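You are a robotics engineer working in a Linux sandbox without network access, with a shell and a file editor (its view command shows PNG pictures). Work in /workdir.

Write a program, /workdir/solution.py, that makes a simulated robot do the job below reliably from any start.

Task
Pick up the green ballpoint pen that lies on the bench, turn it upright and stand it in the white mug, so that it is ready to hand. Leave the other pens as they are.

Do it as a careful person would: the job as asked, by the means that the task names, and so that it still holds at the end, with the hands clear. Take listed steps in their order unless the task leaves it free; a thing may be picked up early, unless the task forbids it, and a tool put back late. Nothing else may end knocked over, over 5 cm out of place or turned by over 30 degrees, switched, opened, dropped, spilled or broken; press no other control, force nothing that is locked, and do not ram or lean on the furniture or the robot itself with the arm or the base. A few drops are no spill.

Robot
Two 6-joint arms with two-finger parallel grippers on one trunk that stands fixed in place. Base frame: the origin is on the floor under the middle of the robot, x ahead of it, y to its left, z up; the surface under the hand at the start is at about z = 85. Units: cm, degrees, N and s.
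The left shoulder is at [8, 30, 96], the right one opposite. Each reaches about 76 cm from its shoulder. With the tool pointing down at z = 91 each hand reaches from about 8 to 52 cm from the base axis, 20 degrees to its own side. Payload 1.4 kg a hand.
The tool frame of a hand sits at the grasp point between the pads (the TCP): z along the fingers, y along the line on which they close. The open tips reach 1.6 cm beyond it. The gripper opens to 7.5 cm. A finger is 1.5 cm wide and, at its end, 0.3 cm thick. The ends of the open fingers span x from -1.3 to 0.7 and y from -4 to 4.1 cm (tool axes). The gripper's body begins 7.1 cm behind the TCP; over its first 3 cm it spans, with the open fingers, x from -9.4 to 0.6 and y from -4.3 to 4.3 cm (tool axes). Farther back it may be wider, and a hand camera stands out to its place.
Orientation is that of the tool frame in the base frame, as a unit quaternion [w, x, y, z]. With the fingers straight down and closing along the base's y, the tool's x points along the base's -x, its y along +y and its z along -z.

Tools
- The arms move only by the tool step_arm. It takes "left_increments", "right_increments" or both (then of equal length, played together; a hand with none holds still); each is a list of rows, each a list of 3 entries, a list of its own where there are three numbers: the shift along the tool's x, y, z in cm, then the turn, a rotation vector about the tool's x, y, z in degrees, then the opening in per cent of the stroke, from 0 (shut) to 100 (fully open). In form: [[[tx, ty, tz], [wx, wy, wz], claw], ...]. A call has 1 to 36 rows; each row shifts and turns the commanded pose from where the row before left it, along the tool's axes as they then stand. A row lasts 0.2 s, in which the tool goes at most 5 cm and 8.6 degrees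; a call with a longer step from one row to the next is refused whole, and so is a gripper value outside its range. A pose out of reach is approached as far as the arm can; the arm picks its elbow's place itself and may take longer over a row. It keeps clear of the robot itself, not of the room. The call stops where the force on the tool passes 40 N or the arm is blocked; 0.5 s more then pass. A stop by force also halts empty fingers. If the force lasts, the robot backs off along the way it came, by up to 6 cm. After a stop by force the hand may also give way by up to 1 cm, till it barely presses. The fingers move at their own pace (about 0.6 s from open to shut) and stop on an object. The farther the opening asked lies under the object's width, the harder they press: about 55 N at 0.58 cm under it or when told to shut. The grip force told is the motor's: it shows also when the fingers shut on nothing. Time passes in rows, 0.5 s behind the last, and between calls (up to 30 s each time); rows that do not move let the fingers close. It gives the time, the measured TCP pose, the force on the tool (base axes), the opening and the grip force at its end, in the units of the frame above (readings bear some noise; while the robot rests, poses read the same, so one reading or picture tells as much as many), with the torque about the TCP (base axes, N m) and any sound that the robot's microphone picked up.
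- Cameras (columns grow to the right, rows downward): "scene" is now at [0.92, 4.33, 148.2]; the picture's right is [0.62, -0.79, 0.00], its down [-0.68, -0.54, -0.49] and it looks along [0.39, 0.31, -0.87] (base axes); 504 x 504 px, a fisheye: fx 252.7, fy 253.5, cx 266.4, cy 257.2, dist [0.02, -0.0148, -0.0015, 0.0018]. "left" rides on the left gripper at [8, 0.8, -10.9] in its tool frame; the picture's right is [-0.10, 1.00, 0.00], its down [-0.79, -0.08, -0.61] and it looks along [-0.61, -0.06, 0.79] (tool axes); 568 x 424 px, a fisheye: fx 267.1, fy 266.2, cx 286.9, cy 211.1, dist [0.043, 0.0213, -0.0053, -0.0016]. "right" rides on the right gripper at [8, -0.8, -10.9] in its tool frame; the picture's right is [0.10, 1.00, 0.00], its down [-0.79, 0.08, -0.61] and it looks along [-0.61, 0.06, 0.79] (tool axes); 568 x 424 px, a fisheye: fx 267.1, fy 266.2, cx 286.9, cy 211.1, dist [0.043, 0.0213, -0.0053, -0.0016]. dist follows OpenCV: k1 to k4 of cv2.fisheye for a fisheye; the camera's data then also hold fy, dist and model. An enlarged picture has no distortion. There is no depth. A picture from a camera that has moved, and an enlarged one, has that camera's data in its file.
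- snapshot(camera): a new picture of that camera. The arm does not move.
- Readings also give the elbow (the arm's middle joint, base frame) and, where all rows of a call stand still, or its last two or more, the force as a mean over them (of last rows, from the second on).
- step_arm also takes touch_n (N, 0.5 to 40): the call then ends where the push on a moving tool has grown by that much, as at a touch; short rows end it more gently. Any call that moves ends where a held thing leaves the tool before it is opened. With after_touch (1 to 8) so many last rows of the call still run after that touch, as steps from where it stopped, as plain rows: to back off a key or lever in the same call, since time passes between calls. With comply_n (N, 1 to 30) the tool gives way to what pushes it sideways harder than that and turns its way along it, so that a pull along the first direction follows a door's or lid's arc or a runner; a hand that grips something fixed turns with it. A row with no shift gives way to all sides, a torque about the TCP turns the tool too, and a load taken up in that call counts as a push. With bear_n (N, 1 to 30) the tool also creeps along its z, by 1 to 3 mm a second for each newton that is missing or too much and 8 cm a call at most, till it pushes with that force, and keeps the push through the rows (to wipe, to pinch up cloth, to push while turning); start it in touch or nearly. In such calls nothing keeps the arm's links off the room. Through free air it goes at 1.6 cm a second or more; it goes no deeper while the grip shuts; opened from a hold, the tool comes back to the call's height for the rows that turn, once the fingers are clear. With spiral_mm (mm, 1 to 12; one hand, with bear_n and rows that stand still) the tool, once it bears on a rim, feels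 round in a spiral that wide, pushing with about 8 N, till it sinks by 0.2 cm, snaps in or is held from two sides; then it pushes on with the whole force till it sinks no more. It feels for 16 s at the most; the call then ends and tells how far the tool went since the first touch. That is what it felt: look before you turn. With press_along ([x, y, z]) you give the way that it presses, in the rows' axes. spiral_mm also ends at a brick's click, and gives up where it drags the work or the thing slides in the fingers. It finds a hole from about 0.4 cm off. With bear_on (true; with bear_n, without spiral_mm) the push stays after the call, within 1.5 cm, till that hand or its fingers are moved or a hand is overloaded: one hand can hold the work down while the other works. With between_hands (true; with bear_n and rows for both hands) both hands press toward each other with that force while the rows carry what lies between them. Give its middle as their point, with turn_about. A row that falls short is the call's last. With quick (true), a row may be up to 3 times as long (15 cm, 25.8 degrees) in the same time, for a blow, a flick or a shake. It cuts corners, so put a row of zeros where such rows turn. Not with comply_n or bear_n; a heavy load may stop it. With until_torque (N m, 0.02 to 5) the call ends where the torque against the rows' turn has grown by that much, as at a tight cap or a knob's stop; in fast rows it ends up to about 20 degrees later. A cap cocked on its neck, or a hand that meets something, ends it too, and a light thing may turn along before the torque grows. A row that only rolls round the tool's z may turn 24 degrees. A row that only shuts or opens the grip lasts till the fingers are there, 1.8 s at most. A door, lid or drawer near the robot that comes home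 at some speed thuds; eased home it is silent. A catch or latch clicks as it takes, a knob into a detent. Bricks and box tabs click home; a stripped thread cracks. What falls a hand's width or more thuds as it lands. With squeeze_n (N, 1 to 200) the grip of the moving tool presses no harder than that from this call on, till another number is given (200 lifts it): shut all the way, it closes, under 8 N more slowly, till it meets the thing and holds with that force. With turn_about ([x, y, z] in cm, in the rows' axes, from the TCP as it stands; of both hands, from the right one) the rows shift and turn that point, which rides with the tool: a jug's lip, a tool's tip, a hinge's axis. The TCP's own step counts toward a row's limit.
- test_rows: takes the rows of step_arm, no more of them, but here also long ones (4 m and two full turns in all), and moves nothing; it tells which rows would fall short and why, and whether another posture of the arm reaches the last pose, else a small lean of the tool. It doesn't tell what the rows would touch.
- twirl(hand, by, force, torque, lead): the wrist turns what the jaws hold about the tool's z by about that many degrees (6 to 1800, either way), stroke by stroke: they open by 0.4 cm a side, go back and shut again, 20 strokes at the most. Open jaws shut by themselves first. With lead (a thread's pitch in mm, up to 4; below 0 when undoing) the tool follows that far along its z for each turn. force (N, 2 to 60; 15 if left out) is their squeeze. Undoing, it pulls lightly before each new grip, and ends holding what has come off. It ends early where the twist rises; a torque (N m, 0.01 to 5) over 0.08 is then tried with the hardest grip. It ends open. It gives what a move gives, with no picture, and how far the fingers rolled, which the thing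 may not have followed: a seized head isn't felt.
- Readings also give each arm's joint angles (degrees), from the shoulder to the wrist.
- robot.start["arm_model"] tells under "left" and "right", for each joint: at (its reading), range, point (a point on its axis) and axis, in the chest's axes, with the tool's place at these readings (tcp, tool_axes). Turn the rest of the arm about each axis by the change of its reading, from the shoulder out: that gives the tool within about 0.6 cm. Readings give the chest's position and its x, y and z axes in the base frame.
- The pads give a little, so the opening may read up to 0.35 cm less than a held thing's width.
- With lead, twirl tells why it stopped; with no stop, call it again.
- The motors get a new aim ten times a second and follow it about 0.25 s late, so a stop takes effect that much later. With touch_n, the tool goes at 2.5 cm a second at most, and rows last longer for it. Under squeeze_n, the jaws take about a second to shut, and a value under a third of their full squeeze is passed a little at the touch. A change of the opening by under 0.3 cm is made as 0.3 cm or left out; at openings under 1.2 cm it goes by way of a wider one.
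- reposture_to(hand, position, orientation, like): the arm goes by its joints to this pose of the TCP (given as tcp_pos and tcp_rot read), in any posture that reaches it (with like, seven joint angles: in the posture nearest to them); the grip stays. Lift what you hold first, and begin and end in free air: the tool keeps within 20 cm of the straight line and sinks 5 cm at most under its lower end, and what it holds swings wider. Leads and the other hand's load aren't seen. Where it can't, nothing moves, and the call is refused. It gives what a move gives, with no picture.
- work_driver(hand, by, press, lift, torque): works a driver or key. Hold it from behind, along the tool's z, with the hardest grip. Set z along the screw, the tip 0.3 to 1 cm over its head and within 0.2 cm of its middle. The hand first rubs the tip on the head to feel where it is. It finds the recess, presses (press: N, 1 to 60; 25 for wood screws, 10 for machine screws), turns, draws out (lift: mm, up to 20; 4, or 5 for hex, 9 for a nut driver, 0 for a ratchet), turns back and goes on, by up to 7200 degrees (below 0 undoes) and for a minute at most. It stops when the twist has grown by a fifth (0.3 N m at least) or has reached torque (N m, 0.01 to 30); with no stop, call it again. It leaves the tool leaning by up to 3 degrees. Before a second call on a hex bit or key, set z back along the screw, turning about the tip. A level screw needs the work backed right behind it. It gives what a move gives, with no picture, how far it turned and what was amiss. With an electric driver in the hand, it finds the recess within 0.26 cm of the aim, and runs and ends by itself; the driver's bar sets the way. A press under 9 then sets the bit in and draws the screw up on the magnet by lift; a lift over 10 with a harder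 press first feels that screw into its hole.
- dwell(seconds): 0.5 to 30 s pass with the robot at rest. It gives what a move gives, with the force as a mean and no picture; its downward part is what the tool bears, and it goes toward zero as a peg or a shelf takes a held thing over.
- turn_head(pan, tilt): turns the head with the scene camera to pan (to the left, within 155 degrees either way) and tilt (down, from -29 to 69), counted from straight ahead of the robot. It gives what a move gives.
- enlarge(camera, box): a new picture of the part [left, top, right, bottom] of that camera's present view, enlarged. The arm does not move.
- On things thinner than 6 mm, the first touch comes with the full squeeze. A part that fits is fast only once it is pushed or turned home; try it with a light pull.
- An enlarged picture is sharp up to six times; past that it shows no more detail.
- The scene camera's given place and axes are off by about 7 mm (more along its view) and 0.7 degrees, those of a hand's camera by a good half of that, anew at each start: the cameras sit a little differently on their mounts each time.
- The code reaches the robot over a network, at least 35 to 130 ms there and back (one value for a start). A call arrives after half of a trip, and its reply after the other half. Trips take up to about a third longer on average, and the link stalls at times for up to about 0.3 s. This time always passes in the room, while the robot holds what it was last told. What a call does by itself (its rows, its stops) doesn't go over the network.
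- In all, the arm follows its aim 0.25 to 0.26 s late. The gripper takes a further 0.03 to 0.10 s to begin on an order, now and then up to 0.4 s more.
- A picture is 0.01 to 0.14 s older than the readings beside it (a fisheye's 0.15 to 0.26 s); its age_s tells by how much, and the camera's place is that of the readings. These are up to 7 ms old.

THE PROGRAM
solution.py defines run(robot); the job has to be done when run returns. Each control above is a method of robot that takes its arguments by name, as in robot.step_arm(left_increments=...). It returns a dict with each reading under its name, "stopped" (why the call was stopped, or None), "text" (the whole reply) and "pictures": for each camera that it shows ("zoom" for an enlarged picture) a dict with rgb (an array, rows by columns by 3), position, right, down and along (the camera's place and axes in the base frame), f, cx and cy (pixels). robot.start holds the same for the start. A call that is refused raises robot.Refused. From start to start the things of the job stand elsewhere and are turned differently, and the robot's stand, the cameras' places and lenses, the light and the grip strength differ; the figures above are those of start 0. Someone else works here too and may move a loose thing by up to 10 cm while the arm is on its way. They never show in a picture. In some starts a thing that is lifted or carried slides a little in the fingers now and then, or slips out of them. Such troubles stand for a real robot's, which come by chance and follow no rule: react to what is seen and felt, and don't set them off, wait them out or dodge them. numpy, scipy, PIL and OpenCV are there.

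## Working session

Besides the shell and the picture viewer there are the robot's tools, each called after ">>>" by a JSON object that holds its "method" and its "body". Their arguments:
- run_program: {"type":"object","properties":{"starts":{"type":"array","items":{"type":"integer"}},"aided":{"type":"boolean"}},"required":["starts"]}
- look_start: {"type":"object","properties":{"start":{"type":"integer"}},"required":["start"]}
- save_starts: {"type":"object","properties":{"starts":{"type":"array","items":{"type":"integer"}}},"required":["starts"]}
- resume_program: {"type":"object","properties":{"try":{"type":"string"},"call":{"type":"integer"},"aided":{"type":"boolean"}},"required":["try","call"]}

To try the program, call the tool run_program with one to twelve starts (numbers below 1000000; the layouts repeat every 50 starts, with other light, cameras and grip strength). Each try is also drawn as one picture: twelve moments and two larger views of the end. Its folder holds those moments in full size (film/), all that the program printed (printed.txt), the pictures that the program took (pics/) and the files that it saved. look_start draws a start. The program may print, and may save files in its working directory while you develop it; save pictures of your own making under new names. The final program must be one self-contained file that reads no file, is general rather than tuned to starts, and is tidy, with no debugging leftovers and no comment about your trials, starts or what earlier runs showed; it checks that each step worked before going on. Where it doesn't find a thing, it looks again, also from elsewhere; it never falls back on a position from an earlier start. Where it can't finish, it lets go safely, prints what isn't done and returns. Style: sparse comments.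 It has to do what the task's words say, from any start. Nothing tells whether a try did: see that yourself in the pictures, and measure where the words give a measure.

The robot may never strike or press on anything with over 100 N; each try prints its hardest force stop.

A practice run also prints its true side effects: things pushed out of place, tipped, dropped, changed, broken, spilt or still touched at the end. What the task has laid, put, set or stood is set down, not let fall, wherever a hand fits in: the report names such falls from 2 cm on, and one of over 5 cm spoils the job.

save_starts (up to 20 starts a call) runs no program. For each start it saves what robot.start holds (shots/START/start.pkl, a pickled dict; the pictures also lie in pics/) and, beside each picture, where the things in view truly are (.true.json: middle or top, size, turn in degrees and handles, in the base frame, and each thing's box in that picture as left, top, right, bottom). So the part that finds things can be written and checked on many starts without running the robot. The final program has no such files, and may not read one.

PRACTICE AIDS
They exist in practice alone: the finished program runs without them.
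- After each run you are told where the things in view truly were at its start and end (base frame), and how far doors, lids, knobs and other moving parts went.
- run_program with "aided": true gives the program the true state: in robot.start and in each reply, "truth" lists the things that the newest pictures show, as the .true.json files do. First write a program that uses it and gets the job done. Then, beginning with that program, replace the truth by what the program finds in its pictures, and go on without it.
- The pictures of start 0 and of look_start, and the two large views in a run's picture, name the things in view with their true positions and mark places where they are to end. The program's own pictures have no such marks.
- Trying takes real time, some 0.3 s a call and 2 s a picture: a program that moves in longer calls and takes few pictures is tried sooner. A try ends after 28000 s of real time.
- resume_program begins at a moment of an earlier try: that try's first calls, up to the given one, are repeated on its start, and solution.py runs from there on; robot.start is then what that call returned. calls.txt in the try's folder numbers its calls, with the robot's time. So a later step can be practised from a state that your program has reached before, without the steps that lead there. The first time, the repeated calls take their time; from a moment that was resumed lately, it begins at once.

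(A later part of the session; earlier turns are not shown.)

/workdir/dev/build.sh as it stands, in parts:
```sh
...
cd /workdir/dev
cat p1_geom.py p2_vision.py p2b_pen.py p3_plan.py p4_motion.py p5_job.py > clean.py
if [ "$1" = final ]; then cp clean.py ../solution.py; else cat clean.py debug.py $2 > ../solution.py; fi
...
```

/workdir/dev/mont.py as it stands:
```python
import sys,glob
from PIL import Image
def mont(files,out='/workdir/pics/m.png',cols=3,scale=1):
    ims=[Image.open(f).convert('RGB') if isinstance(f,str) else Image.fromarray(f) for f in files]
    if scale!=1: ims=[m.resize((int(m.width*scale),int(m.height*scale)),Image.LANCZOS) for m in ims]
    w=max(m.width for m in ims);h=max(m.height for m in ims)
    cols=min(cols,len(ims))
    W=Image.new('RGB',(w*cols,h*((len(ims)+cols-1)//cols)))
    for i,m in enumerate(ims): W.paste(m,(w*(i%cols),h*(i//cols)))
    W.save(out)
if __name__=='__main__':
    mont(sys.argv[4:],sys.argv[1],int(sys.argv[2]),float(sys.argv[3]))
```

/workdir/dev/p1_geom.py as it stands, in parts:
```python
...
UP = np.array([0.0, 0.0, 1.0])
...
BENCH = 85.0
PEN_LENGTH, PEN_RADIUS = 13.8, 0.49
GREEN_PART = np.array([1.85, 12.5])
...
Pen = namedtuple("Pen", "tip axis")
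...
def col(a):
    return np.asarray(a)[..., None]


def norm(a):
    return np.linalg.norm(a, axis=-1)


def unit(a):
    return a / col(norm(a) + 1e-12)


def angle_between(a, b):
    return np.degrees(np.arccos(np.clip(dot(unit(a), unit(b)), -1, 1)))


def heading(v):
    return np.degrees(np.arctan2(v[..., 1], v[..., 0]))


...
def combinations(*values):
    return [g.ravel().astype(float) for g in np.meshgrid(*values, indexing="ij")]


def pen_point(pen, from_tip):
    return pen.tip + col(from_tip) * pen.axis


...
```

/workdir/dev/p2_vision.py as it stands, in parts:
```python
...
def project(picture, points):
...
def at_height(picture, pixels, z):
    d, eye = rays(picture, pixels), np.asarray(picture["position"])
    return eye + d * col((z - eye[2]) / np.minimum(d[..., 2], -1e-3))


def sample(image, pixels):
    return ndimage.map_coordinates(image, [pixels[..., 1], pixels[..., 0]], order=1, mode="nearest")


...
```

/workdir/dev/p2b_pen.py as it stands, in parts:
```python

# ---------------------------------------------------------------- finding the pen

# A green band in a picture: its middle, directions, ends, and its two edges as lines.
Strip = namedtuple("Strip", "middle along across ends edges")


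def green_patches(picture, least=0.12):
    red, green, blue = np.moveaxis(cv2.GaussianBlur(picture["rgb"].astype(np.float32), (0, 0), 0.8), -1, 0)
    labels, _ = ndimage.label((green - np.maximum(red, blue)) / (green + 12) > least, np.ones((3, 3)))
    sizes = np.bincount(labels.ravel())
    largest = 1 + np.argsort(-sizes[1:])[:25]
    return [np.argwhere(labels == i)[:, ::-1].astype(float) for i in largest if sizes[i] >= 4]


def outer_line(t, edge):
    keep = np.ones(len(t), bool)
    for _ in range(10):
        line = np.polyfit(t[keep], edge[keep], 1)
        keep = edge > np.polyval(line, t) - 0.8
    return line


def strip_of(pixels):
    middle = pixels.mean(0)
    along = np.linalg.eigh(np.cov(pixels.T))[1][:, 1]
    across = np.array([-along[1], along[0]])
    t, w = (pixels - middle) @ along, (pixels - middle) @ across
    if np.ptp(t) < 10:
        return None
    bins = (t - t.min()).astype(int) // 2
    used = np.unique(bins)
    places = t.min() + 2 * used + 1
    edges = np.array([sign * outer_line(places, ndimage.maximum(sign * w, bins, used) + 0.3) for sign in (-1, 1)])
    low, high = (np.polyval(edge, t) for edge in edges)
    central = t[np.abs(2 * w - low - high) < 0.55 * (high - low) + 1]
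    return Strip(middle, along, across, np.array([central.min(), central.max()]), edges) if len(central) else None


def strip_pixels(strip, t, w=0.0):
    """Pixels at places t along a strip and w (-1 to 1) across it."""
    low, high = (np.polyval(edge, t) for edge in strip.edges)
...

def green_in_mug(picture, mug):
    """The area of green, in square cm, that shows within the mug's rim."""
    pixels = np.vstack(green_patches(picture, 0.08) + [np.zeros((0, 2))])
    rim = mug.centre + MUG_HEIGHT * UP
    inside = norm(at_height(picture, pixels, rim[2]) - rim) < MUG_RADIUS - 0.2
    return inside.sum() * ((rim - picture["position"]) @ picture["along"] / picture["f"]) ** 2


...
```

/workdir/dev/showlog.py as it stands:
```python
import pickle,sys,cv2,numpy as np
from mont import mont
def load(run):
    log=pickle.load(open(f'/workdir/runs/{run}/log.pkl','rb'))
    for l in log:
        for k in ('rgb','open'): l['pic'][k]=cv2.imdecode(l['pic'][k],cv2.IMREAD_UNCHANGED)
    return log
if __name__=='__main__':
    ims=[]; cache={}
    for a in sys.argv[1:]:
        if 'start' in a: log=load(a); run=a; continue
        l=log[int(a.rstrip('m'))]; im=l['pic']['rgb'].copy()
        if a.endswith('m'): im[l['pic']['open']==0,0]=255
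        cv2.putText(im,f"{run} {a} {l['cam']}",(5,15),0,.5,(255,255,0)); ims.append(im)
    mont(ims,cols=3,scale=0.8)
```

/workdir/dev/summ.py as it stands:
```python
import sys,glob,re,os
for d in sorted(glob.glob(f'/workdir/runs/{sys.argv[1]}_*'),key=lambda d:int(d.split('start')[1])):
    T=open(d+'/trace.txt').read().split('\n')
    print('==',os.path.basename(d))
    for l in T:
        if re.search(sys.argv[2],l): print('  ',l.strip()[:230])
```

>>> {"method": "run_program", "body": {"starts": [0,2,3,5,6,7,8,9], "aided": true}}

```text
start 0: the program ran to its end; ended at 79 s after 78 calls; force stops 0; side effects: none; picture: runs/011_start0/film.png
truly, at the start (base frame, cm): blank ballpoint pen middle [60.6, -5.1, 85.8], turned 85.0 degrees; mug middle [45.4, 22.4, 89.7], turned 177.0 degrees; blank ballpoint pen middle [61.3, -19.9, 85.7], turned -90.0 degrees; pen case lid middle [71.8, 26.0, 86.9], turned to -0.0 degrees (shut 0.0, open 100.0); pen case middle [72.0, 26.0, 85.8], turned -90.0 degrees
truly, at the end (base frame, cm): blank ballpoint pen middle [52.3, 14.9, 91.8], turned 68.0 degrees; mug middle [48.7, 16.4, 89.7], turned 176.0 degrees; pen button middle [53.6, 13.6, 98.4], slid to -0.0 (shut 0.0, open 0.5); blank ballpoint pen middle [61.3, -19.9, 85.7], turned -90.0 degrees; pen case lid middle [71.8, 26.0, 86.9], turned to -0.0 degrees (shut 0.0, open 100.0); pen case middle [72.0, 26.0, 85.8], turned -90.0 degrees; index card middle [73.0, 45.0, 85.1], turned -86.0 degrees
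truly, parts that move: pen case lid turns from 0 (shut) to 100 (open) degrees: -0 at the start, -0 to -0 on the way, -0 at the end; pen button slides from 0 (shut) to 5 (open) mm: -0 at the start, -0 to -0 on the way, -0 at the end; pen case lid turns from 0 (shut) to 100 (open) degrees: -0 at the start, -0 to -0 on the way, -0 at the end; emergency stop slides from 0 (shut) to 8 (open) mm: 0 at the start, 0 to 0 on the way, 0 at the end; start button slides from 0 (shut) to 5 (open) mm: -0 at the start, -0 to -0 on the way, -0 at the end; pen case lid turns from 0 (shut) to 100 (open) degrees: -0 at the start, -0 to -0 on the way, -0 at the end; program dial turns from -50 (shut) to 50 (open) degrees: 0 at the start, 0 to 0 on the way, 0 at the end
The green pen stands in the white mug.

start 2: the program ran to its end; ended at 79 s after 74 calls; force stops 0; side effects: none; picture: runs/011_start2/film.png
truly, at the start (base frame, cm): blank ballpoint pen middle [60.6, -5.1, 85.8], turned 85.0 degrees; mug middle [44.7, 14.6, 89.7], turned 112.0 degrees; blank ballpoint pen middle [61.3, -19.9, 85.7], turned -90.0 degrees; pen case lid middle [71.8, 26.0, 86.9], turned to -0.0 degrees (shut 0.0, open 100.0); pen case middle [72.0, 26.0, 85.8], turned -90.0 degrees; index card middle [73.0, 45.0, 85.1], turned -86.0 degrees; blank ballpoint pen middle [74.9, 12.6, 86.2], turned -90.0 degrees; top drawer unit drawer middle [67.0, 37.0, 58.8], slid to 0.0 (shut 0.0, open 45.5); blank ballpoint pen middle [74.9, 9.6, 86.2], turned -90.0 degrees; blank ballpoint pen middle [74.9, 6.4, 86.2], turned 90.0 degrees; pen tray middle [75.5, 5.0, 85.5], turned -90.0 degrees; pen case lid middle [83.8, 26.5, 86.9], turned to -0.0 degrees (shut 0.0, open 100.0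); pen case middle [84.0, 26.5, 85.8], turned -90.0 degrees
truly, at the end (base frame, cm): blank ballpoint pen middle [47.3, 11.1, 91.9], turned 62.0 degrees; mug middle [44.7, 14.6, 89.7], turned 112.0 degrees; pen button middle [48.0, 10.1, 98.7], slid to -0.0 (shut 0.0, open 0.5); blank ballpoint pen middle [61.3, -19.9, 85.7], turned -90.0 degrees; pen case lid middle [71.8, 26.0, 86.9], turned to -0.0 degrees (shut 0.0, open 100.0); pen case middle [72.0, 26.0, 85.8], turned -90.0 degrees; index card middle [73.0, 45.0, 85.1], turned -86.0 degrees
truly, parts that move: pen case lid turns from 0 (shut) to 100 (open) degrees: -0 at the start, -0 to -0 on the way, -0 at the end; top drawer unit drawer slides from 0 (shut) to 455 (open) mm: 0 at the start, 0 to 0 on the way, 0 at the end; pen case lid turns from 0 (shut) to 100 (open) degrees: -0 at the start, -0 to -0 on the way, -0 at the end; pen case lid turns from 0 (shut) to 100 (open) degrees: -0 at the start, -0 to -0 on the way, -0 at the end; pen button slides from 0 (shut) to 5 (open) mm: -0 at the start, -0 to -0 on the way, -0 at the end; emergency stop slides from 0 (shut) to 8 (open) mm: 0 at the start, 0 to 0 on the way, 0 at the end; start button slides from 0 (shut) to 5 (open) mm: -0 at the start, -0 to -0 on the way, -0 at the end; program dial turns from -50 (shut) to 50 (open) degrees: 0 at the start, 0 to 0 on the way, 0 at the end
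The green pen stands in the white mug.

start 3: the program ran to its end; ended at 81 s after 74 calls; force stops 0; side effects: none; picture: runs/011_start3/film.png
truly, at the start (base frame, cm): blank ballpoint pen middle [65.6, -15.1, 85.8], turned 85.0 degrees; mug middle [55.1, -1.5, 89.7], turned 68.0 degrees; blank ballpoint pen middle [66.3, -29.9, 85.7], turned -90.0 degrees; index card middle [78.0, 35.0, 85.1], turned -86.0 degrees; pen case lid middle [76.8, 16.0, 86.9], turned to -0.0 degrees (shut 0.0, open 100.0); pen case middle [77.0, 16.0, 85.8], turned -90.0 degrees; top drawer unit drawer middle [72.0, 27.0, 58.8], slid to 0.0 (shut 0.0, open 45.5); blank ballpoint pen middle [79.9, -12.4, 86.2], turned -90.0 degrees
truly, at the end (base frame, cm): blank ballpoint pen middle [52.5, -3.8, 91.9], turned 172.0 degrees; mug middle [55.1, -1.5, 89.7], turned 68.0 degrees; pen button middle [50.3, -4.0, 98.4], slid to -0.0 (shut 0.0, open 0.5); blank ballpoint pen middle [66.3, -29.9, 85.7], turned -90.0 degrees
truly, parts that move: pen case lid turns from 0 (shut) to 100 (open) degrees: -0 at the start, -0 to -0 on the way, -0 at the end; top drawer unit drawer slides from 0 (shut) to 455 (open) mm: 0 at the start, 0 to 0 on the way, 0 at the end; pen button slides from 0 (shut) to 5 (open) mm: -0 at the start, -0 to -0 on the way, -0 at the end; pen case lid turns from 0 (shut) to 100 (open) degrees: -0 at the start, -0 to -0 on the way, -0 at the end; emergency stop slides from 0 (shut) to 8 (open) mm: 0 at the start, 0 to 0 on the way, 0 at the end; start button slides from 0 (shut) to 5 (open) mm: -0 at the start, -0 to -0 on the way, -0 at the end; pen case lid turns from 0 (shut) to 100 (open) degrees: -0 at the start, -0 to -0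 on the way, -0 at the end
The green pen stands in the white mug.

start 5: the program ran to its end; ended at 82 s after 75 calls; force stops 0; side effects: none; picture: runs/011_start5/film.png
truly, at the start (base frame, cm): blank ballpoint pen middle [60.6, -10.1, 85.8], turned 85.0 degrees; mug middle [54.1, 16.3, 89.7], turned -88.0 degrees; blank ballpoint pen middle [61.3, -24.9, 85.7], turned -90.0 degrees; pen button middle [68.2, -24.9, 85.5], slid to -0.0 (shut 0.0, open 0.5); pen case lid middle [71.8, 21.0, 86.9], turned to -0.0 degrees (shut 0.0, open 100.0); pen case middle [72.0, 21.0, 85.8], turned -90.0 degrees; index card middle [73.0, 40.0, 85.1], turned -86.0 degrees; top drawer unit drawer middle [67.0, 32.0, 58.8], slid to 0.0 (shut 0.0, open 45.5); blank ballpoint pen middle [74.9, -7.4, 86.2], turned -90.0 degrees; blank ballpoint pen middle [74.9, 7.6, 86.2], turned -90.0 degrees; blank ballpoint pen middle [74.9, 4.6, 86.2], turned -90.0 degrees; ink pad middle [76.0, 58.0, 85.8], turned -90.0 degrees; pen case lid middle [83.8, 21.5, 86.9], turned to -0.0 degrees (shut 0.0, open 100.0)
truly, at the end (base frame, cm): blank ballpoint pen middle [56.0, 17.4, 91.9], turned 31.0 degrees; mug middle [54.1, 16.3, 89.7], turned -88.0 degrees; pen button middle [58.2, 17.6, 98.4], slid to -0.0 (shut 0.0, open 0.5); blank ballpoint pen middle [61.3, -24.9, 85.7], turned -90.0 degrees; index card middle [73.0, 40.0, 85.1], turned -86.0 degrees; pen case lid middle [71.8, 21.0, 86.9], turned to -0.0 degrees (shut 0.0, open 100.0); pen case middle [72.0, 21.0, 85.8], turned -90.0 degrees
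truly, parts that move: pen button slides from 0 (shut) to 5 (open) mm: -0 at the start, -0 to -0 on the way, -0 at the end; pen case lid turns from 0 (shut) to 100 (open) degrees: -0 at the start, -0 to -0 on the way, -0 at the end; top drawer unit drawer slides from 0 (shut) to 455 (open) mm: 0 at the start, 0 to 0 on the way, 0 at the end; pen case lid turns from 0 (shut) to 100 (open) degrees: -0 at the start, -0 to -0 on the way, -0 at the end; pen case lid turns from 0 (shut) to 100 (open) degrees: -0 at the start, -0 to -0 on the way, -0 at the end; emergency stop slides from 0 (shut) to 8 (open) mm: 0 at the start, 0 to 0 on the way, 0 at the end; start button slides from 0 (shut) to 5 (open) mm: -0 at the start, -0 to -0 on the way, -0 at the end; program dial turns from -50 (shut) to 50 (open) degrees: 0 at the start, 0 to 0 on the way, 0 at the end
The green pen stands in the white mug.

start 6: the program ran to its end; ended at 83 s after 71 calls; force stops 0; side effects: none; picture: runs/011_start6/film.png
truly, at the start (base frame, cm): blank ballpoint pen middle [65.6, -10.1, 85.8], turned 85.0 degrees; mug middle [53.6, 16.2, 89.7], turned 155.0 degrees; blank ballpoint pen middle [66.3, -24.9, 85.7], turned -90.0 degrees; pen case lid middle [76.8, 21.0, 86.9], turned to -0.0 degrees (shut 0.0, open 100.0); pen case middle [77.0, 21.0, 85.8], turned -90.0 degrees; index card middle [78.0, 40.0, 85.1], turned -86.0 degrees; top drawer unit drawer middle [72.0, 32.0, 58.8], slid to 0.0 (shut 0.0, open 45.5)
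truly, at the end (base frame, cm): blank ballpoint pen middle [57.1, 14.5, 91.9], turned -63.0 degrees; mug middle [53.6, 16.2, 89.7], turned 155.0 degrees; pen button middle [58.8, 13.6, 98.4], slid to -0.0 (shut 0.0, open 0.5); blank ballpoint pen middle [66.3, -24.9, 85.7], turned -90.0 degrees
truly, parts that move: pen case lid turns from 0 (shut) to 100 (open) degrees: -0 at the start, -0 to -0 on the way, -0 at the end; top drawer unit drawer slides from 0 (shut) to 455 (open) mm: 0 at the start, 0 to 0 on the way, 0 at the end; pen button slides from 0 (shut) to 5 (open) mm: -0 at the start, -0 to -0 on the way, -0 at the end; pen case lid turns from 0 (shut) to 100 (open) degrees: -0 at the start, -0 to -0 on the way, -0 at the end; emergency stop slides from 0 (shut) to 8 (open) mm: 0 at the start, 0 to 0 on the way, 0 at the end; start button slides from 0 (shut) to 5 (open) mm: -0 at the start, -0 to -0 on the way, -0 at the end; pen case lid turns from 0 (shut) to 100 (open) degrees: -0 at the start, -0 to -0 on the way, -0 at the end; program dial turns from -50 (shut) to 50 (open) degrees: 0 at the start, 0 to 0 on the way, 0 at the end
The green pen stands in the white mug.

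start 7: the program ran to its end; ended at 101 s after 86 calls; force stops 0; side effects: none; picture: runs/011_start7/film.png
truly, at the start (base frame, cm): blank ballpoint pen middle [65.6, -10.1, 85.8], turned 85.0 degrees; mug middle [50.1, 7.4, 89.7], turned 173.0 degrees; blank ballpoint pen middle [66.3, -24.9, 85.7], turned -90.0 degrees; pen case lid middle [76.8, 21.0, 86.9], turned to -0.0 degrees (shut 0.0, open 100.0); pen case middle [77.0, 21.0, 85.8], turned -90.0 degrees; index card middle [78.0, 40.0, 85.1], turned -86.0 degrees; top drawer unit drawer middle [72.0, 32.0, 58.8], slid to 0.0 (shut 0.0, open 45.5)
truly, at the end (base frame, cm): blank ballpoint pen middle [52.1, 4.9, 91.9], turned 94.0 degrees; mug middle [50.1, 7.4, 89.7], turned 173.0 degrees; pen button middle [51.9, 3.6, 98.6], slid to -0.0 (shut 0.0, open 0.5); blank ballpoint pen middle [66.3, -24.9, 85.7], turned -90.0 degrees
truly, parts that move: pen case lid turns from 0 (shut) to 100 (open) degrees: -0 at the start, -0 to -0 on the way, -0 at the end; top drawer unit drawer slides from 0 (shut) to 455 (open) mm: 0 at the start, 0 to 0 on the way, 0 at the end; pen button slides from 0 (shut) to 5 (open) mm: -0 at the start, -0 to -0 on the way, -0 at the end; pen case lid turns from 0 (shut) to 100 (open) degrees: -0 at the start, -0 to -0 on the way, -0 at the end; emergency stop slides from 0 (shut) to 8 (open) mm: 0 at the start, 0 to 0 on the way, 0 at the end; start button slides from 0 (shut) to 5 (open) mm: -0 at the start, -0 to -0 on the way, -0 at the end; pen case lid turns from 0 (shut) to 100 (open) degrees: -0 at the start, -0 to -0 on the way, -0 at the end; program dial turns from -50 (shut) to 50 (open) degrees: 0 at the start, 0 to 0 on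 the way, 0 at the end
Starting afresh: the pen has slid in the fingers.
The green pen stands in the white mug.

start 8: the program ran to its end; ended at 308 s after 249 calls; force stops 0; side effects: none; picture: runs/011_start8/film.png
truly, at the start (base frame, cm): blank ballpoint pen middle [60.6, -5.1, 85.8], turned 85.0 degrees; mug middle [57.9, 17.1, 89.7], turned -108.0 degrees; blank ballpoint pen middle [61.3, -19.9, 85.7], turned -90.0 degrees; pen case lid middle [71.8, 26.0, 86.9], turned to -0.0 degrees (shut 0.0, open 100.0); pen case middle [72.0, 26.0, 85.8], turned -90.0 degrees; index card middle [73.0, 45.0, 85.1], turned -86.0 degrees; blank ballpoint pen middle [74.9, 12.6, 86.2], turned -90.0 degrees; top drawer unit drawer middle [67.0, 37.0, 58.8], slid to 0.0 (shut 0.0, open 45.5); blank ballpoint pen middle [74.9, 9.6, 86.2], turned -90.0 degrees; blank ballpoint pen middle [74.9, 6.4, 86.2], turned 90.0 degrees; pen tray middle [75.5, 5.0, 85.5], turned -90.0 degrees; pen case lid middle [83.8, 26.5, 86.9], turned to -0.0 degrees (shut 0.0, open 100.0); pen case middle [84.0, 26.5, 85.8], turned -90.0 degrees
truly, at the end (base frame, cm): blank ballpoint pen middle [50.7, 30.0, 85.4], turned 112.0 degrees; mug middle [57.4, 20.0, 89.7], turned -138.0 degrees; blank ballpoint pen middle [61.3, -19.9, 85.7], turned -90.0 degrees; pen button middle [57.0, 32.8, 85.5], slid to -0.0 (shut 0.0, open 0.5); blank ballpoint pen middle [74.9, -2.4, 86.2], turned -90.0 degrees; pen tray middle [75.5, 5.0, 85.5], turned -90.0 degrees; blank ballpoint pen middle [74.9, 6.4, 86.2], turned 90.0 degrees; blank ballpoint pen middle [74.9, 9.6, 86.2], turned -90.0 degrees; pen case lid middle [71.8, 26.0, 86.9], turned to -0.0 degrees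 (shut 0.0, open 100.0); pen case middle [72.0, 26.0, 85.8], turned -90.0 degrees; blank ballpoint pen middle [74.9, 12.6, 86.2], turned -90.0 degrees; index card middle [73.0, 45.0, 85.1], turned -86.0 degrees; pen button middle [81.8, 6.5, 86.0], slid to -0.0 (shut 0.0, open 0.5); aluminium name plate middle [88.5, -5.5, 85.1], turned -2.0 degrees; pen button middle [81.8, 9.5, 86.0], slid to -0.0 (shut 0.0, open 0.5)
truly, parts that move: pen case lid turns from 0 (shut) to 100 (open) degrees: -0 at the start, -0 to -0 on the way, -0 at the end; top drawer unit drawer slides from 0 (shut) to 455 (open) mm: 0 at the start, 0 to 0 on the way, 0 at the end; pen case lid turns from 0 (shut) to 100 (open) degrees: -0 at the start, -0 to -0 on the way, -0 at the end; pen case lid turns from 0 (shut) to 100 (open) degrees: -0 at the start, -0 to -0 on the way, -0 at the end; pen button slides from 0 (shut) to 5 (open) mm: -0 at the start, -0 to -0 on the way, -0 at the end; emergency stop slides from 0 (shut) to 8 (open) mm: 0 at the start, 0 to 0 on the way, 0 at the end; start button slides from 0 (shut) to 5 (open) mm: -0 at the start, -0 to -0 on the way, -0 at the end; program dial turns from -50 (shut) to 50 (open) degrees: 0 at the start, 0 to 0 on the way, 0 at the end
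Starting afresh: the offered pen can't be made out.
Starting afresh: the offered pen can't be made out.
Starting afresh: the offered pen can't be made out.
Starting afresh: the offered pen can't be made out.
Starting afresh: the offered pen can't be made out.
Starting afresh: the offered pen can't be made out.
Starting afresh: the offered pen can't be made out.
Starting afresh: the offered pen can't be made out.
Starting afresh: the offered pen can't be made out.
Starting afresh: the offered pen can't be made out.
Not done: the green pen does not stand in the white mug; the offered pen can't be made out.

start 9: the program ran to its end; ended at 91 s after 84 calls; force stops 0; side effects: none; picture: runs/011_start9/film.png
truly, at the start (base frame, cm): blank ballpoint pen middle [65.6, -15.1, 85.8], turned 85.0 degrees; mug middle [53.8, 17.4, 89.7], turned -175.0 degrees; blank ballpoint pen middle [66.3, -29.9, 85.7], turned -90.0 degrees; index card middle [78.0, 35.0, 85.1], turned -86.0 degrees; pen case lid middle [76.8, 16.0, 86.9], turned to -0.0 degrees (shut 0.0, open 100.0); pen case middle [77.0, 16.0, 85.8], turned -90.0 degrees; top drawer unit drawer middle [72.0, 27.0, 58.8], slid to 0.0 (shut 0.0, open 45.5); blank ballpoint pen middle [79.9, -12.4, 86.2], turned -90.0 degrees
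truly, at the end (base frame, cm): blank ballpoint pen middle [57.7, 16.4, 91.9], turned 71.0 degrees; mug middle [53.8, 17.4, 89.7], turned -175.0 degrees; pen button middle [59.6, 16.5, 98.5], slid to -0.0 (shut 0.0, open 0.5); blank ballpoint pen middle [66.3, -29.9, 85.7], turned -90.0 degrees
truly, parts that move: pen case lid turns from 0 (shut) to 100 (open) degrees: -0 at the start, -0 to -0 on the way, -0 at the end; top drawer unit drawer slides from 0 (shut) to 455 (open) mm: 0 at the start, 0 to 0 on the way, 0 at the end; pen button slides from 0 (shut) to 5 (open) mm: -0 at the start, -0 to -0 on the way, -0 at the end; pen case lid turns from 0 (shut) to 100 (open) degrees: -0 at the start, -0 to -0 on the way, -0 at the end; emergency stop slides from 0 (shut) to 8 (open) mm: 0 at the start, 0 to 0 on the way, 0 at the end; start button slides from 0 (shut) to 5 (open) mm: -0 at the start, -0 to -0 on the way, -0 at the end; pen case lid turns from 0 (shut) to 100 (open) degrees: -0 at the start, -0 to -0 on the way, -0 at the end; program dial turns from -50 (shut) to 50 (open) degrees: 0 at the start, 0 to 0 on the way, 0 at the end
The green pen stands in the white mug.
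```

```bash
cd /workdir; grep -n "see_pen\|grip\|!\|STOP\|SOUND\|stayed -> F\|find_mug_near" runs/011_start8/trace.txt | cut -c1-200 | sed -n '1,22p'; echo; grep -n "see_pen left\|grip\|!\|STOP\|SOUND" runs/011_start7/trace.txt | cut -c1-200 | head -9; echo; grep -n "> [ps]\|find_mug_near\|stayed -> F" runs/011_start0/trace.txt | cut -c1-140; cd dev; python summ.py 011 'see_pen scene' | cut -c1-200
```

```text
4:  find_mug_near scene [59.1 18.3 85. ] -> Mug([59.25 18.45] [-108. -105.]) | true ([58.49 18.91 85.  ], -108.0) pic 1
10:    see_pen right Pen(c [61.52 -5.5  85.59] ax [ 1.  0. -0.]) -> Pen(c [60.17 -4.87 85.44] ax [ 1.    0.07 -0.  ]) | true ([60.6 -5.1 85.8], [1.   0.01 0.  ]) pic 5
11:      find_mug_near scene [59.25 18.45 85.  ] -> Mug([59.25 18.45] [-108. -105.]) | true ([58.49 18.91 85.  ], -108.0) pic 6
14:    see_pen right Pen(c [60.17 -4.87 85.44] ax [ 1.    0.07 -0.  ]) -> Pen(c [60.4  -4.86 85.36] ax [1.   0.07 0.01]) | true ([60.6 -5.1 85.8], [1.   0.01 0.  ]) pic 7
17:    see_pen right Pen(c [60.4  -4.86 85.36] ax [1.   0.07 0.01]) -> Pen(c [60.32 -4.89 85.35] ax [1.   0.07 0.01]) | true ([60.6 -5.1 85.8], None) pic 8
18:    grip right [57.96 -5.1  86.69]  w 0.86 F [1.3, 1.0, 3.5] Pen(c [-0.97  0.    2.54] ax [-0.78 -0.    0.63]) call 24
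20:    find_mug_near scene [57.91 18.94 85.  ] -> Mug([57.91 18.94] [-108. -105.]) | true ([58.49 18.91 85.  ], -108.0) pic 9
27:    see_pen left Pen(c [53.4  -4.39 97.99] ax [0.63 0.63 0.45]) -> Pen(c [53.58 -4.04 96.97] ax [0.66 0.6  0.45]) | true ([53.4 -4.2 98.6], [0.67 0.61 0.42]) pic 10
30:    see_pen left Pen(c [53.58 -4.04 96.97] ax [0.66 0.6  0.45]) -> Pen(c [53.77 -4.21 97.24] ax [0.68 0.59 0.45]) | true ([53.4 -4.3 98.6], [0.67 0.61 0.42]) pic 11
31:    grip left [56.76 -1.34 99.45]  w 1.33 F [-5.1, 2.3, -0.9] Pen(c [4.23 0.   2.05] ax [-0.92 -0.   -0.39]) call 41
37:    find_mug_near scene [57.91 18.94 85.  ] -> Mug([57.72 18.94] [0. 3. 6. 9.]) | true ([58.49 18.91 85.  ], -108.0) pic 12
39:    see_pen left Pen(c [53.78 -4.28 97.35] ax [0.68 0.59 0.43]) -> Pen(c [53.84 -4.01 97.07] ax [0.72 0.54 0.42]) | true ([53.4 -4.3 98.4], [0.67 0.62 0.41]) pic 13
44:      find_mug_near scene [57.91 18.94 85.  ] -> Mug([57.91 18.94] [-108. -105.]) | true ([58.49 18.91 85.  ], -108.0) pic 14
46:      see_pen left Pen(c [ 59.19  18.73 106.35] ax [ 0.12 -0.03  0.99]) -> None | true ([ 58.9  18.1 107.9], [0.03 0.04 1.  ]) pic 15
47:      see_pen left Pen(c [ 59.19  18.73 106.35] ax [ 0.12 -0.03  0.99]) -> Pen(c [ 56.48  19.62 107.75] ax [ 0.68 -0.14  0.71]) | true ([ 58.9  18.1 107.9], [0.03 0.04 1.  ]) pic 16
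49:    find_mug_near scene [57.91 18.94 85.  ] -> Mug([57.91 18.94] [-108. -105.]) | true ([58.49 18.91 85.  ], -108.0) pic 17
51:    see_pen left Pen(c [ 56.41  19.31 107.74] ax [ 0.68 -0.15  0.71]) -> Pen(c [ 56.45  19.62 107.78] ax [ 0.67 -0.14  0.72]) | true ([ 58.9  18.1 107.9], [0.03 0.04 1.  ]) pic 18
58:    see_pen right Pen(c [ 53.37 -12.16  97.52] ax [0.85 0.32 0.42]) -> None | true ([ 54.8 -14.5  98.3], [0.35 0.8  0.48]) pic 19
59:    see_pen right Pen(c [ 53.37 -12.16  97.52] ax [0.85 0.32 0.42]) -> None | true ([ 54.8 -14.5  98.3], [0.35 0.8  0.48]) pic 20
60:  ! pass_on the offered pen can't be made out
61:! attempt the offered pen can't be made out
69:  find_mug_near scene [57.9 18.9 85. ] -> Mug([57.9  18.94] [-108. -105.]) | true ([58.49 18.91 85.  ], -108.0) pic 22

18:    grip right [ 61.59 -10.32  85.92]  w 0.86 F [0.6, -0.4, 1.0] Pen(c [-1.37  0.    2.13] ax [-0.74  0.    0.68]) call 23
27:    see_pen left Pen(c [57.47 -4.39 97.72] ax [0.65 0.65 0.38]) -> Pen(c [ 57.12  -2.04 101.32] ax [0.63 0.66 0.41]) | true ([57.9 -2.9 99.7], [0.62 0.65 0.43]) pic 10
28:  ! pass_on the pen has slid in the fingers
29:! attempt the pen has slid in the fingers
45:    see_pen left Pen(c [57.77 -4.46 97.66] ax [0.6  0.74 0.31]) -> Pen(c [55.14 -3.07 97.51] ax [0.61 0.73 0.3 ]) | true ([56.2 -3.7 95.8], [0.57 0.75 0.33]) pic 14
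48:    see_pen left Pen(c [55.14 -3.07 97.51] ax [0.61 0.73 0.3 ]) -> Pen(c [55.13 -2.87 97.32] ax [0.61 0.73 0.29]) | true ([56.2 -3.7 95.7], [0.57 0.75 0.33]) pic 15
49:    grip left [57.87  0.54 98.91]  w 1.27 F [-1.9, 1.3, 0.4] Pen(c [4.21 0.   1.96] ax [-0.92  0.   -0.39]) call 54
57:    see_pen left Pen(c [55.11 -3.01 97.48] ax [0.62 0.73 0.29]) -> Pen(c [55.13 -2.87 97.34] ax [0.64 0.71 0.3 ]) | true ([56.1 -3.7 95.7], [0.57 0.75 0.34]) pic 17
64:      see_pen left Pen(c [ 51.94   6.   106.27] ax [ 0.11 -0.06  0.99]) -> Pen(c [ 52.71   5.77 105.84] ax [ 0.11 -0.09  0.99]) | true ([ 52.8   6.2 105.2], [ 0.04 -0.1   0.99]) pic 19

2:  > park left call 0 t 0.0
3:  > park right call 1 t 3.0
4:  find_mug_near scene [47.7 22.8 85. ] -> Mug([47.74 22.73] [174. 177.]) | true ([47.3 22.3 85. ], 177.0) pic 1
6:  > pick_up Pen(c [61.15 -4.5  85.59] ax [1.   0.01 0.  ]) call 11 t 9.2
11:      find_mug_near scene [47.74 22.73 85.  ] -> Mug([47.74 22.77] [177.]) | true ([47.3 22.3 85. ], 177.0) pic 6
20:    find_mug_near scene [46.59 22.54 85.  ] -> Mug([46.59 22.58] [177.]) | true ([47.3 22.3 85. ], 177.0) pic 9
22:  > pass_on right (11.3, (60, 66, 72)) call 30 t 28.7
34:    > park right call 47 t 48.2
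37:    find_mug_near scene [46.59 22.54 85.  ] -> None | true ([50.6  16.27 85.  ], 176.0) pic 12
38:    find_mug_near scene [49.8 16.5 85. ] -> Mug([49.91 16.58] [177.]) | true ([50.6  16.27 85.  ], 176.0) pic 14
39:  mug_stayed -> False | true  pic 14
42:  > stand_in_mug left call 53 t 53.5
45:      find_mug_near scene [49.91 16.58 85.  ] -> Mug([49.91 16.5 ] [174. 177.]) | true ([50.6  16.27 85.  ], 176.0) pic 16
51:      find_mug_near scene [49.91 16.58 85.  ] -> Mug([49.83 16.54] [177.]) | true ([50.6  16.27 85.  ], 176.0) pic 19
55:      find_mug_near scene [49.91 16.58 85.  ] -> Mug([49.91 16.58] [0. 3. 6. 9.]) | true ([50.6  16.27 85.  ], 176.0) pic 20
60:  > park left call 70 t 73.4
63:  > park right call 71 t 76.0
64:  find_mug_near scene [49.8 16.8 85. ] -> Mug([49.92 16.53] [174. 177.]) | true ([50.6  16.27 85.  ], 176.0) pic 22
== 011_start0
   see_pen scene Pen(c [ 51.19  16.24 104.93] ax [ 0.09 -0.03  1.  ]) -> Pen(c [ 50.77  17.1  104.29] ax [ 0.1  -0.11  0.99]) | true ([ 51.6  16.8 104.1], [ 0.16 -0.06  0.99]) pic 18
== 011_start2
   see_pen scene Pen(c [ 46.01  12.25 105.08] ax [ 0.17 -0.08  0.98]) -> Pen(c [ 46.7   12.84 105.51] ax [ 0.15 -0.08  0.99]) | true ([ 47.4  12.8 104.8], [ 0.12 -0.06  0.99]) pic 16
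== 011_start3
   see_pen scene Pen(c [ 54.8   -4.98 104.59] ax [ 0.13 -0.12  0.99]) -> Pen(c [ 55.58  -5.49 105.13] ax [ 0.1  -0.12  0.99]) | true ([ 53.7  -4.6 107. ], [-0.01 -0.07  1.  ]) pic 16
== 011_start5
   see_pen scene Pen(c [ 55.08  17.94 104.91] ax [ 0.08 -0.02  1.  ]) -> Pen(c [ 55.32  18.96 104.91] ax [ 0.07 -0.05  1.  ]) | true ([ 54.9  18.2 105.9], [ 0.12 -0.01  0.99]) pic 16
== 011_start6
   see_pen scene Pen(c [ 56.45  14.51 104.87] ax [ 0.12 -0.04  0.99]) -> Pen(c [ 57.07  14.77 105.68] ax [ 0.1  -0.05  0.99]) | true ([ 55.7  14.7 106.8], [ 0.06 -0.03  1.  ]) pic 16
== 011_start7
   see_pen scene Pen(c [ 52.62   5.61 104.24] ax [ 0.12 -0.07  0.99]) -> Pen(c [ 52.83   5.97 104.3 ] ax [ 0.11 -0.14  0.98]) | true ([ 52.8   6.2 105.2], [ 0.04 -0.1   0.99]) pic 20
== 011_start8
== 011_start9
   see_pen scene Pen(c [ 56.88  16.91 104.59] ax [ 0.13 -0.03  0.99]) -> Pen(c [ 56.79  17.36 104.25] ax [ 0.12 -0.04  0.99]) | true ([ 56.   17.2 105.1], [ 0.15 -0.01  0.99]) pic 18
```

```bash
cd /workdir/dev; python showlog.py 011_start8 13 15 16 19 20 10
```

```text
(no output)
```

View /workdir/pics/m.png

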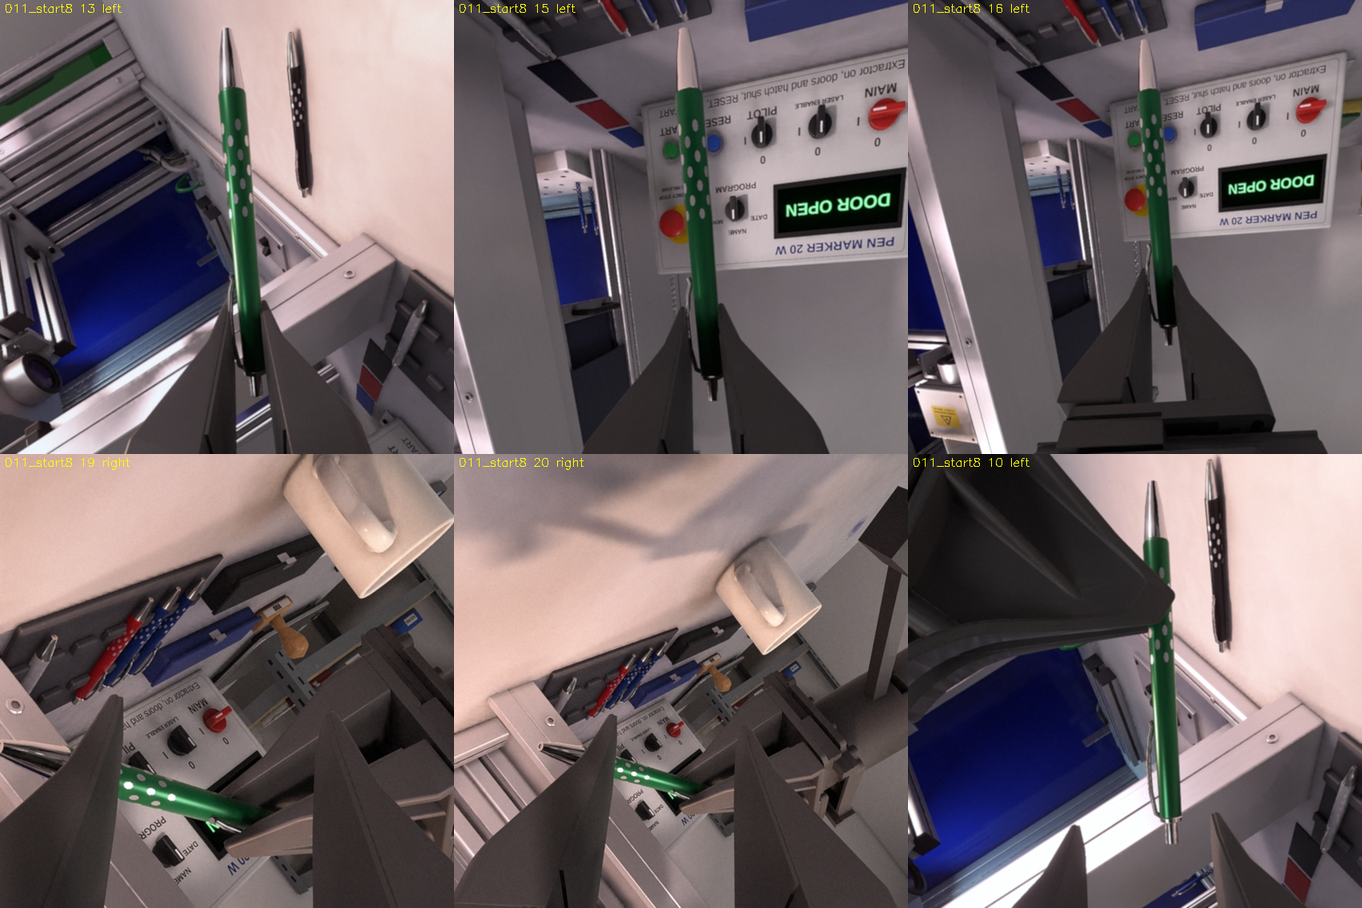

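```bash
cd /workdir/dev; python - <<'E'
s=open('p2b_pen.py').read()
tail=s[s.index("def green_in_mug"):]
new='''

# ---------------------------------------------------------------- finding the pen

def greenness(picture):
    red, green, blue = np.moveaxis(cv2.GaussianBlur(picture["rgb"].astype(np.float32), (0, 0), 0.8), -1, 0)
    return (green - np.maximum(red, blue)) / (green + 12)


def green_patches(picture, least):
    """The pixels of the larger green patches, largest first."""
    green = greenness(picture) > least
    labels, _ = ndimage.label(ndimage.binary_dilation(green, iterations=3))
    sizes = np.bincount(labels[green], minlength=1)
    return [np.argwhere(green & (labels == i))[:, ::-1].astype(float) for i in np.argsort(-sizes)[:12] if sizes[i] >= 4]


class Sheet:
    """A picture laid out in cm on the plane through a guessed pen: s from its tip, u across."""

    def __init__(self, picture, guess):
        self.picture, self.guess, self.eye = picture, guess, np.asarray(picture["position"])
        self.side = unit(np.cross(guess.axis, self.eye - guess.tip))
        self.green = (greenness(picture) > 0.12).astype(float)
        self.pixel = norm(pen_point(guess, PEN_LENGTH / 2) - self.eye) / picture["f"]

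    def read(self, image, s, u):
        return sample(image, project(self.picture, pen_point(self.guess, s) + col(u) * self.side), "constant")

    def places(self, points):
        normal, d = np.cross(self.side, self.guess.axis), points - self.eye
        hit = self.eye + d * col((self.guess.tip - self.eye) @ normal / (d @ normal)) - self.guess.tip
        return hit @ self.guess.axis, hit @ self.side

    def dots_first(self):
        """Whether the half by the guessed tip is the dotted one, as it should be."""
        values = self.read(self.picture["rgb"].min(-1).astype(float), np.linspace(*GREEN_PART, 101), col(np.linspace(-0.3, 0.3, 7)))
        ripple = np.abs(values - ndimage.gaussian_filter1d(values, 3, axis=1)).mean(0)
        return ripple[10:42].mean() > ripple[59:91].mean()

    def snap_edge(self, s, line, outwards, span, by_colour):
        """The straight line near this one along which the green ends or the colour changes most."""
        offsets, share = np.arange(-0.5, 0.501, 0.01), (s - s[0]) / np.ptp(s)
        u = np.polyval(line, s) + col(offsets)
        if by_colour:
            colours = np.stack([self.read(self.picture["rgb"][..., c].astype(float), s, u) for c in range(3)], -1)
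            slope = ndimage.gaussian_filter1d(colours, 2.2, axis=0, order=1)
            steep = norm(slope) + 3 * np.maximum(outwards * slope @ [1, -2, 1], 0)
            steep = steep / (steep.max(0) + 2.0)
        else:
            steep = np.maximum(-outwards * ndimage.gaussian_filter1d(self.read(self.green, s, u), 4, axis=0, order=1), 0)
        first, last = combinations(*[np.linspace(-span, span, 31)] * 2)
        moves = col(first) + share * col(last - first)
        scores = sample(steep, np.stack(np.broadcast_arrays(np.arange(len(s)), 100 * moves + 50), -1)).sum(-1)
        return line + np.polyfit(s, moves[np.argmax(scores)], 1)

    def bands(self, reach, slant):
        """Green bands of a pen's width, each as its two ends and its two edge lines."""
        s, u = np.arange(-reach, PEN_LENGTH + reach, 0.2), np.arange(-reach - 5, reach + 5, 0.1)
        cover = self.read(self.green, col(s), u)
        inside, flank = (ndimage.uniform_filter1d(cover, n, axis=1) for n in (7, 3))
        ridge = np.maximum(inside - np.maximum(np.roll(flank, 9, 1), np.roll(flank, -9, 1)), 0)
        slope, offset = combinations(np.arange(-slant, slant, 0.015), np.arange(-reach, reach, 0.1))
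        lines = np.stack([slope, offset - slope * GREEN_PART.mean()], -1)
        ridges = sample(ridge, np.stack(np.broadcast_arrays((lines[:, :1] * s + lines[:, 1:] - u[0]) / 0.1, np.arange(len(s))), -1))
        scores = ridges.sum(-1)
        for _ in range(2):
            best = np.argmax(scores)
            clear = s[ridges[best] > 0.45]
            if len(clear) < 12 or scores[best] <= 0:
                return
            edges = []
            for outwards in (-1, 1):
                edge = self.snap_edge(clear, lines[best] + [0, outwards * PEN_RADIUS], outwards, 0.3, False)
                edges.append(self.snap_edge(clear, edge, outwards, 0.1, True))
            fine = np.arange(s[0], s[-1], 0.03)
            on = self.read(self.green, fine, np.polyval(np.mean(edges, 0), fine) + col(np.linspace(-0.25, 0.25, 7))).mean(0) > 0.2
            runs = [fine[run] for run, in ndimage.find_objects(ndimage.label(on)[0]) if run.stop - run.start > 12]
            for i, first in enumerate(runs):
                for last in runs[i:]:
                    if np.mean((clear >= first[0]) & (clear <= last[-1])) > 0.6:
                        yield np.array([first[0], last[-1]]), np.array(edges)
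            scores[np.abs((lines - lines[best]) @ [clear.mean(), 1]) < 1.2] = 0

    def fit(self, ends, edges, slack, swing, sure_end):
        """The misfit and the pen that shows as this band; the end that isn't sure may be hidden."""
        middle = pen_point(self.guess, GREEN_PART.mean())
        end_blur = (0.08 + self.pixel) / np.sin(np.radians(angle_between(self.guess.axis, self.eye - middle)))

        def model(v):
            axis = unit(self.guess.axis + v[3:6])
            return Pen(middle + v[:3] - GREEN_PART.mean() * axis, axis)

        def misfits(v):
            pen = model(v)
            centres = pen_point(pen, GREEN_PART)
            side = unit(np.cross(pen.axis, self.eye - pen.tip))
            unseen = (self.places(centres + PEN_RADIUS * np.cross(side, pen.axis))[0] - ends) * [-1, 1] / end_blur
            if unseen[1 - sure_end] > 0:
                unseen[1 - sure_end] = np.sqrt(2 * np.log1p(unseen[1 - sure_end] ** 2 / 2))
            s, u = self.places(centres + (1 + v[6]) * PEN_RADIUS * np.array([[-side], [side]]))
            off = u - edges[:, :1] * s - edges[:, 1:]
            blur = 0.02 + 0.6 * self.pixel + 0.03 * np.abs(s.mean(0) - ends)
            return np.r_[unseen, off.mean(0) / blur, (off[1] - off[0]) / blur, v[:3] / slack, v[3:6] / swing, v[6] / 0.03]

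        fit = optimize.least_squares(misfits, np.zeros(7), x_scale=[1, 1, 1, 0.1, 0.1, 0.1, 0.05], max_nfev=60)
        return 2 * fit.cost, model(fit.x)


def locate_pen(picture, guess, slack, swing, sure_end=0):
    """The pen near a guess that may be off by about slack (cm) and swing (of its unit axis)."""
    sheet = Sheet(picture, guess)
    bands = sheet.bands(1.0 + 2.5 * min(np.max(slack), 2.5), min(0.1 + 2.5 * np.max(swing), 0.8))
    fits = [sheet.fit(ends, edges, slack, swing, sure_end) for ends, edges in bands]
    misfit, pen = min(fits, key=lambda entry: entry[0], default=(np.inf, None))
    return pen if misfit < 35 else None


def lying_pens(picture):
    """The green patches that have the shape of a pen on the bench."""
    for patch in green_patches(picture, 0.12):
        points = at_height(picture, patch, BENCH + 1.7 * PEN_RADIUS)
        across, axis = np.linalg.eigh(np.cov(points.T))[1].T[1:]
        along = points @ axis
        if 0.7 < np.ptp(along) / np.ptp(GREEN_PART) < 1.35 and np.std(points @ across) < 0.6:
            middle = points.mean(0) + ((along.min() + along.max()) / 2 - along.mean()) * axis - 0.5 * PEN_RADIUS * UP
            pen = Pen(middle - GREEN_PART.mean() * axis, axis)
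            yield pen if Sheet(picture, pen).dots_first() else Pen(middle + GREEN_PART.mean() * axis, -axis)


'''
tail=tail.replace("pixels = np.vstack(green_patches(picture, 0.08) + [np.zeros((0, 2))])","pixels = np.argwhere(greenness(picture) > 0.1)[:, ::-1]")
open('p2b_pen.py','w').write(new+tail)
s=open('p2_vision.py').read()
s=s.replace('''def sample(image, pixels):
    return ndimage.map_coordinates(image, [pixels[..., 1], pixels[..., 0]], order=1, mode="nearest")''','''def sample(image, pixels, outside="nearest"):
    return ndimage.map_coordinates(image, [pixels[..., 1], pixels[..., 0]], order=1, mode=outside)''')
open('p2_vision.py','w').write(s)
E
cat > t10.py <<'E'
import glob,pickle,time,sys
exec(open('p1_geom.py').read()+open('p2_vision.py').read()+open('p2b_pen.py').read())
from showlog import load
np.set_printoptions(precision=2,suppress=True,linewidth=200)
def truth(T):
    T=T or []
    pens=[t for t in T if "ballp" in t["name"] and (abs(t["tilt"] - 90) > 0.5 or t["yaw"] not in (90, -90))]
    if not pens: return None,None
    c=np.array(pens[0]["centre"]); b=[t for t in T if t["name"]=="pen button" and abs(norm(np.array(t["centre"])-c)-6.9)<.45]
    return c,(unit(np.array(b[0]["centre"])-c) if b else None)
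def fits(pic,guess,slack,swing,sure):
    sheet=Sheet(pic,guess)
    bands=list(sheet.bands(1.0+2.5*min(np.max(slack),2.5),min(0.1+2.5*np.max(swing),0.8)))
    return sorted([(*sheet.fit(e,g,slack,swing,sure),e) for e,g in bands],key=lambda f:f[0])
if __name__=='__main__':
  for d in sorted(sum([glob.glob(f'../runs/{a}*') for a in sys.argv[1:]],[])):
    run=d.split('/')[-1]; L=load(run); row=[]; t=time.time(); n=0
    for k,l in enumerate(L[:24]):
        if 'locate' not in l: continue
        g,slack,swing,sure=l['locate']; c,ax=truth(l['truth']); n+=1
        F=fits(l['pic'],Pen(*g),slack,swing,sure)
        if not F: row.append(f"{k}{l['cam'][0]}:none"); continue
        m,p,e=F[0]
        row.append(f"{k}{l['cam'][0]}:{m:.0f}/{np.ptp(e):.1f}/"+(f"{angle_between(p.axis,ax):.0f}°" if ax is not None else '-'))
    print(run,' '.join(row),round((time.time()-t)/n,2))
E
python t10.py 010 011; python - <<'E'
import glob,pickle
exec(open('/workdir/dev/t10.py').read().split("if __name__")[0])
for f in sorted(glob.glob('../runs/009_*/log.pkl')):
    L=pickle.load(open(f,'rb'))
    pen=[t for t in L[0]['truth'] if 'ballp' in t['name'] and t['yaw']==85][0]
    print([((pen_point(p,6.35)-pen['centre']).round(1).tolist(),round(float(heading(p.axis)),1)) for p in lying_pens(L[0]['zoom'])],end=' ')
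E
```

```text
010_start1 5r:1/11.8/2° 7r:0/11.4/3° 8r:0/11.5/2° 10l:2/11.2/5° 11l:1/10.9/4° 13l:1/11.0/4° 15l:0/10.9/4° 16s:17/6.7/4° 17s:15/6.4/4° 0.05
010_start4 5r:2/10.2/2° 7r:1/11.2/2° 8r:0/11.5/2° 10l:3/11.7/5° 11l:0/10.9/4° 13l:0/11.0/4° 15l:1/11.0/6° 16s:19/6.5/4° 17s:18/6.5/3° 0.05
011_start0 5r:2/12.9/4° 7r:0/11.4/4° 8r:3/9.0/- 10l:3/11.0/4° 11l:2/11.2/4° 15l:0/11.0/4° 17l:0/10.9/4° 18s:14/8.3/4° 0.05
011_start2 5r:2/11.1/4° 7r:0/12.3/4° 8r:0/10.4/- 10l:2/11.7/6° 11l:1/10.9/5° 13l:2/11.0/4° 15l:1/11.1/3° 16s:15/6.5/2° 0.05
011_start3 5r:2/9.6/4° 7r:1/9.8/6° 8r:0/10.6/- 10l:3/10.8/4° 11l:6/11.0/4° 13l:9/9.7/8° 15l:15/10.6/18° 16s:26/4.5/7° 0.05
011_start5 5r:1/11.3/2° 7r:0/11.3/2° 8r:3/9.2/2° 10l:2/11.0/5° 11l:1/10.9/3° 13l:1/11.0/4° 15l:1/11.0/3° 16s:16/7.2/3° 0.04
011_start6 5r:1/10.4/3° 7r:1/9.3/5° 8r:1/9.8/- 10l:0/10.8/2° 11l:1/10.9/2° 13l:1/11.1/1° 15l:0/11.0/2° 16s:14/6.2/2° 0.04
011_start7 5r:2/10.0/2° 7r:1/9.4/- 8r:1/10.6/- 10l:20/11.1/15° 14l:4/13.1/3° 15l:0/11.1/4° 17l:0/11.0/5° 19l:4/10.2/3° 20s:16/6.5/4° 0.05
011_start8 5r:2/10.9/3° 7r:0/11.7/3° 8r:5/11.4/- 10l:1/10.9/2° 11l:1/10.9/2° 13l:1/11.1/5° 15l:0/11.0/7° 16l:0/11.0/6° 18l:27/11.9/23° 19r:none 20r:none 0.06
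011_start9 5r:3/9.3/4° 7r:1/9.3/- 8r:4/10.0/- 9r:1/9.6/- 10r:5/9.9/- 12l:4/11.3/5° 13l:1/10.8/3° 15l:0/10.9/2° 17l:1/10.8/2° 18s:11/7.4/2° 0.04
[([-1.1, -0.4, -0.2], 1.1)] [([1.0, -0.2, -0.2], 1.2)] [([-0.0, 1.7, -0.2], 1.8)] [([0.0, 0.4, -0.2], 1.2)] [([-1.4, -0.9, -0.2], 1.5)] [([-0.7, 0.2, -0.2], 1.5)] [([-0.7, 0.2, -0.2], 1.4)] [([0.4, 0.9, -0.2], 0.4)] [([-0.5, -1.5, -0.2], 0.2)] [([1.5, -0.9, -0.2], 1.6)] [([-0.1, 0.8, -0.2], 1.0)] [([1.0, -0.3, -0.2], 1.4)] 
```

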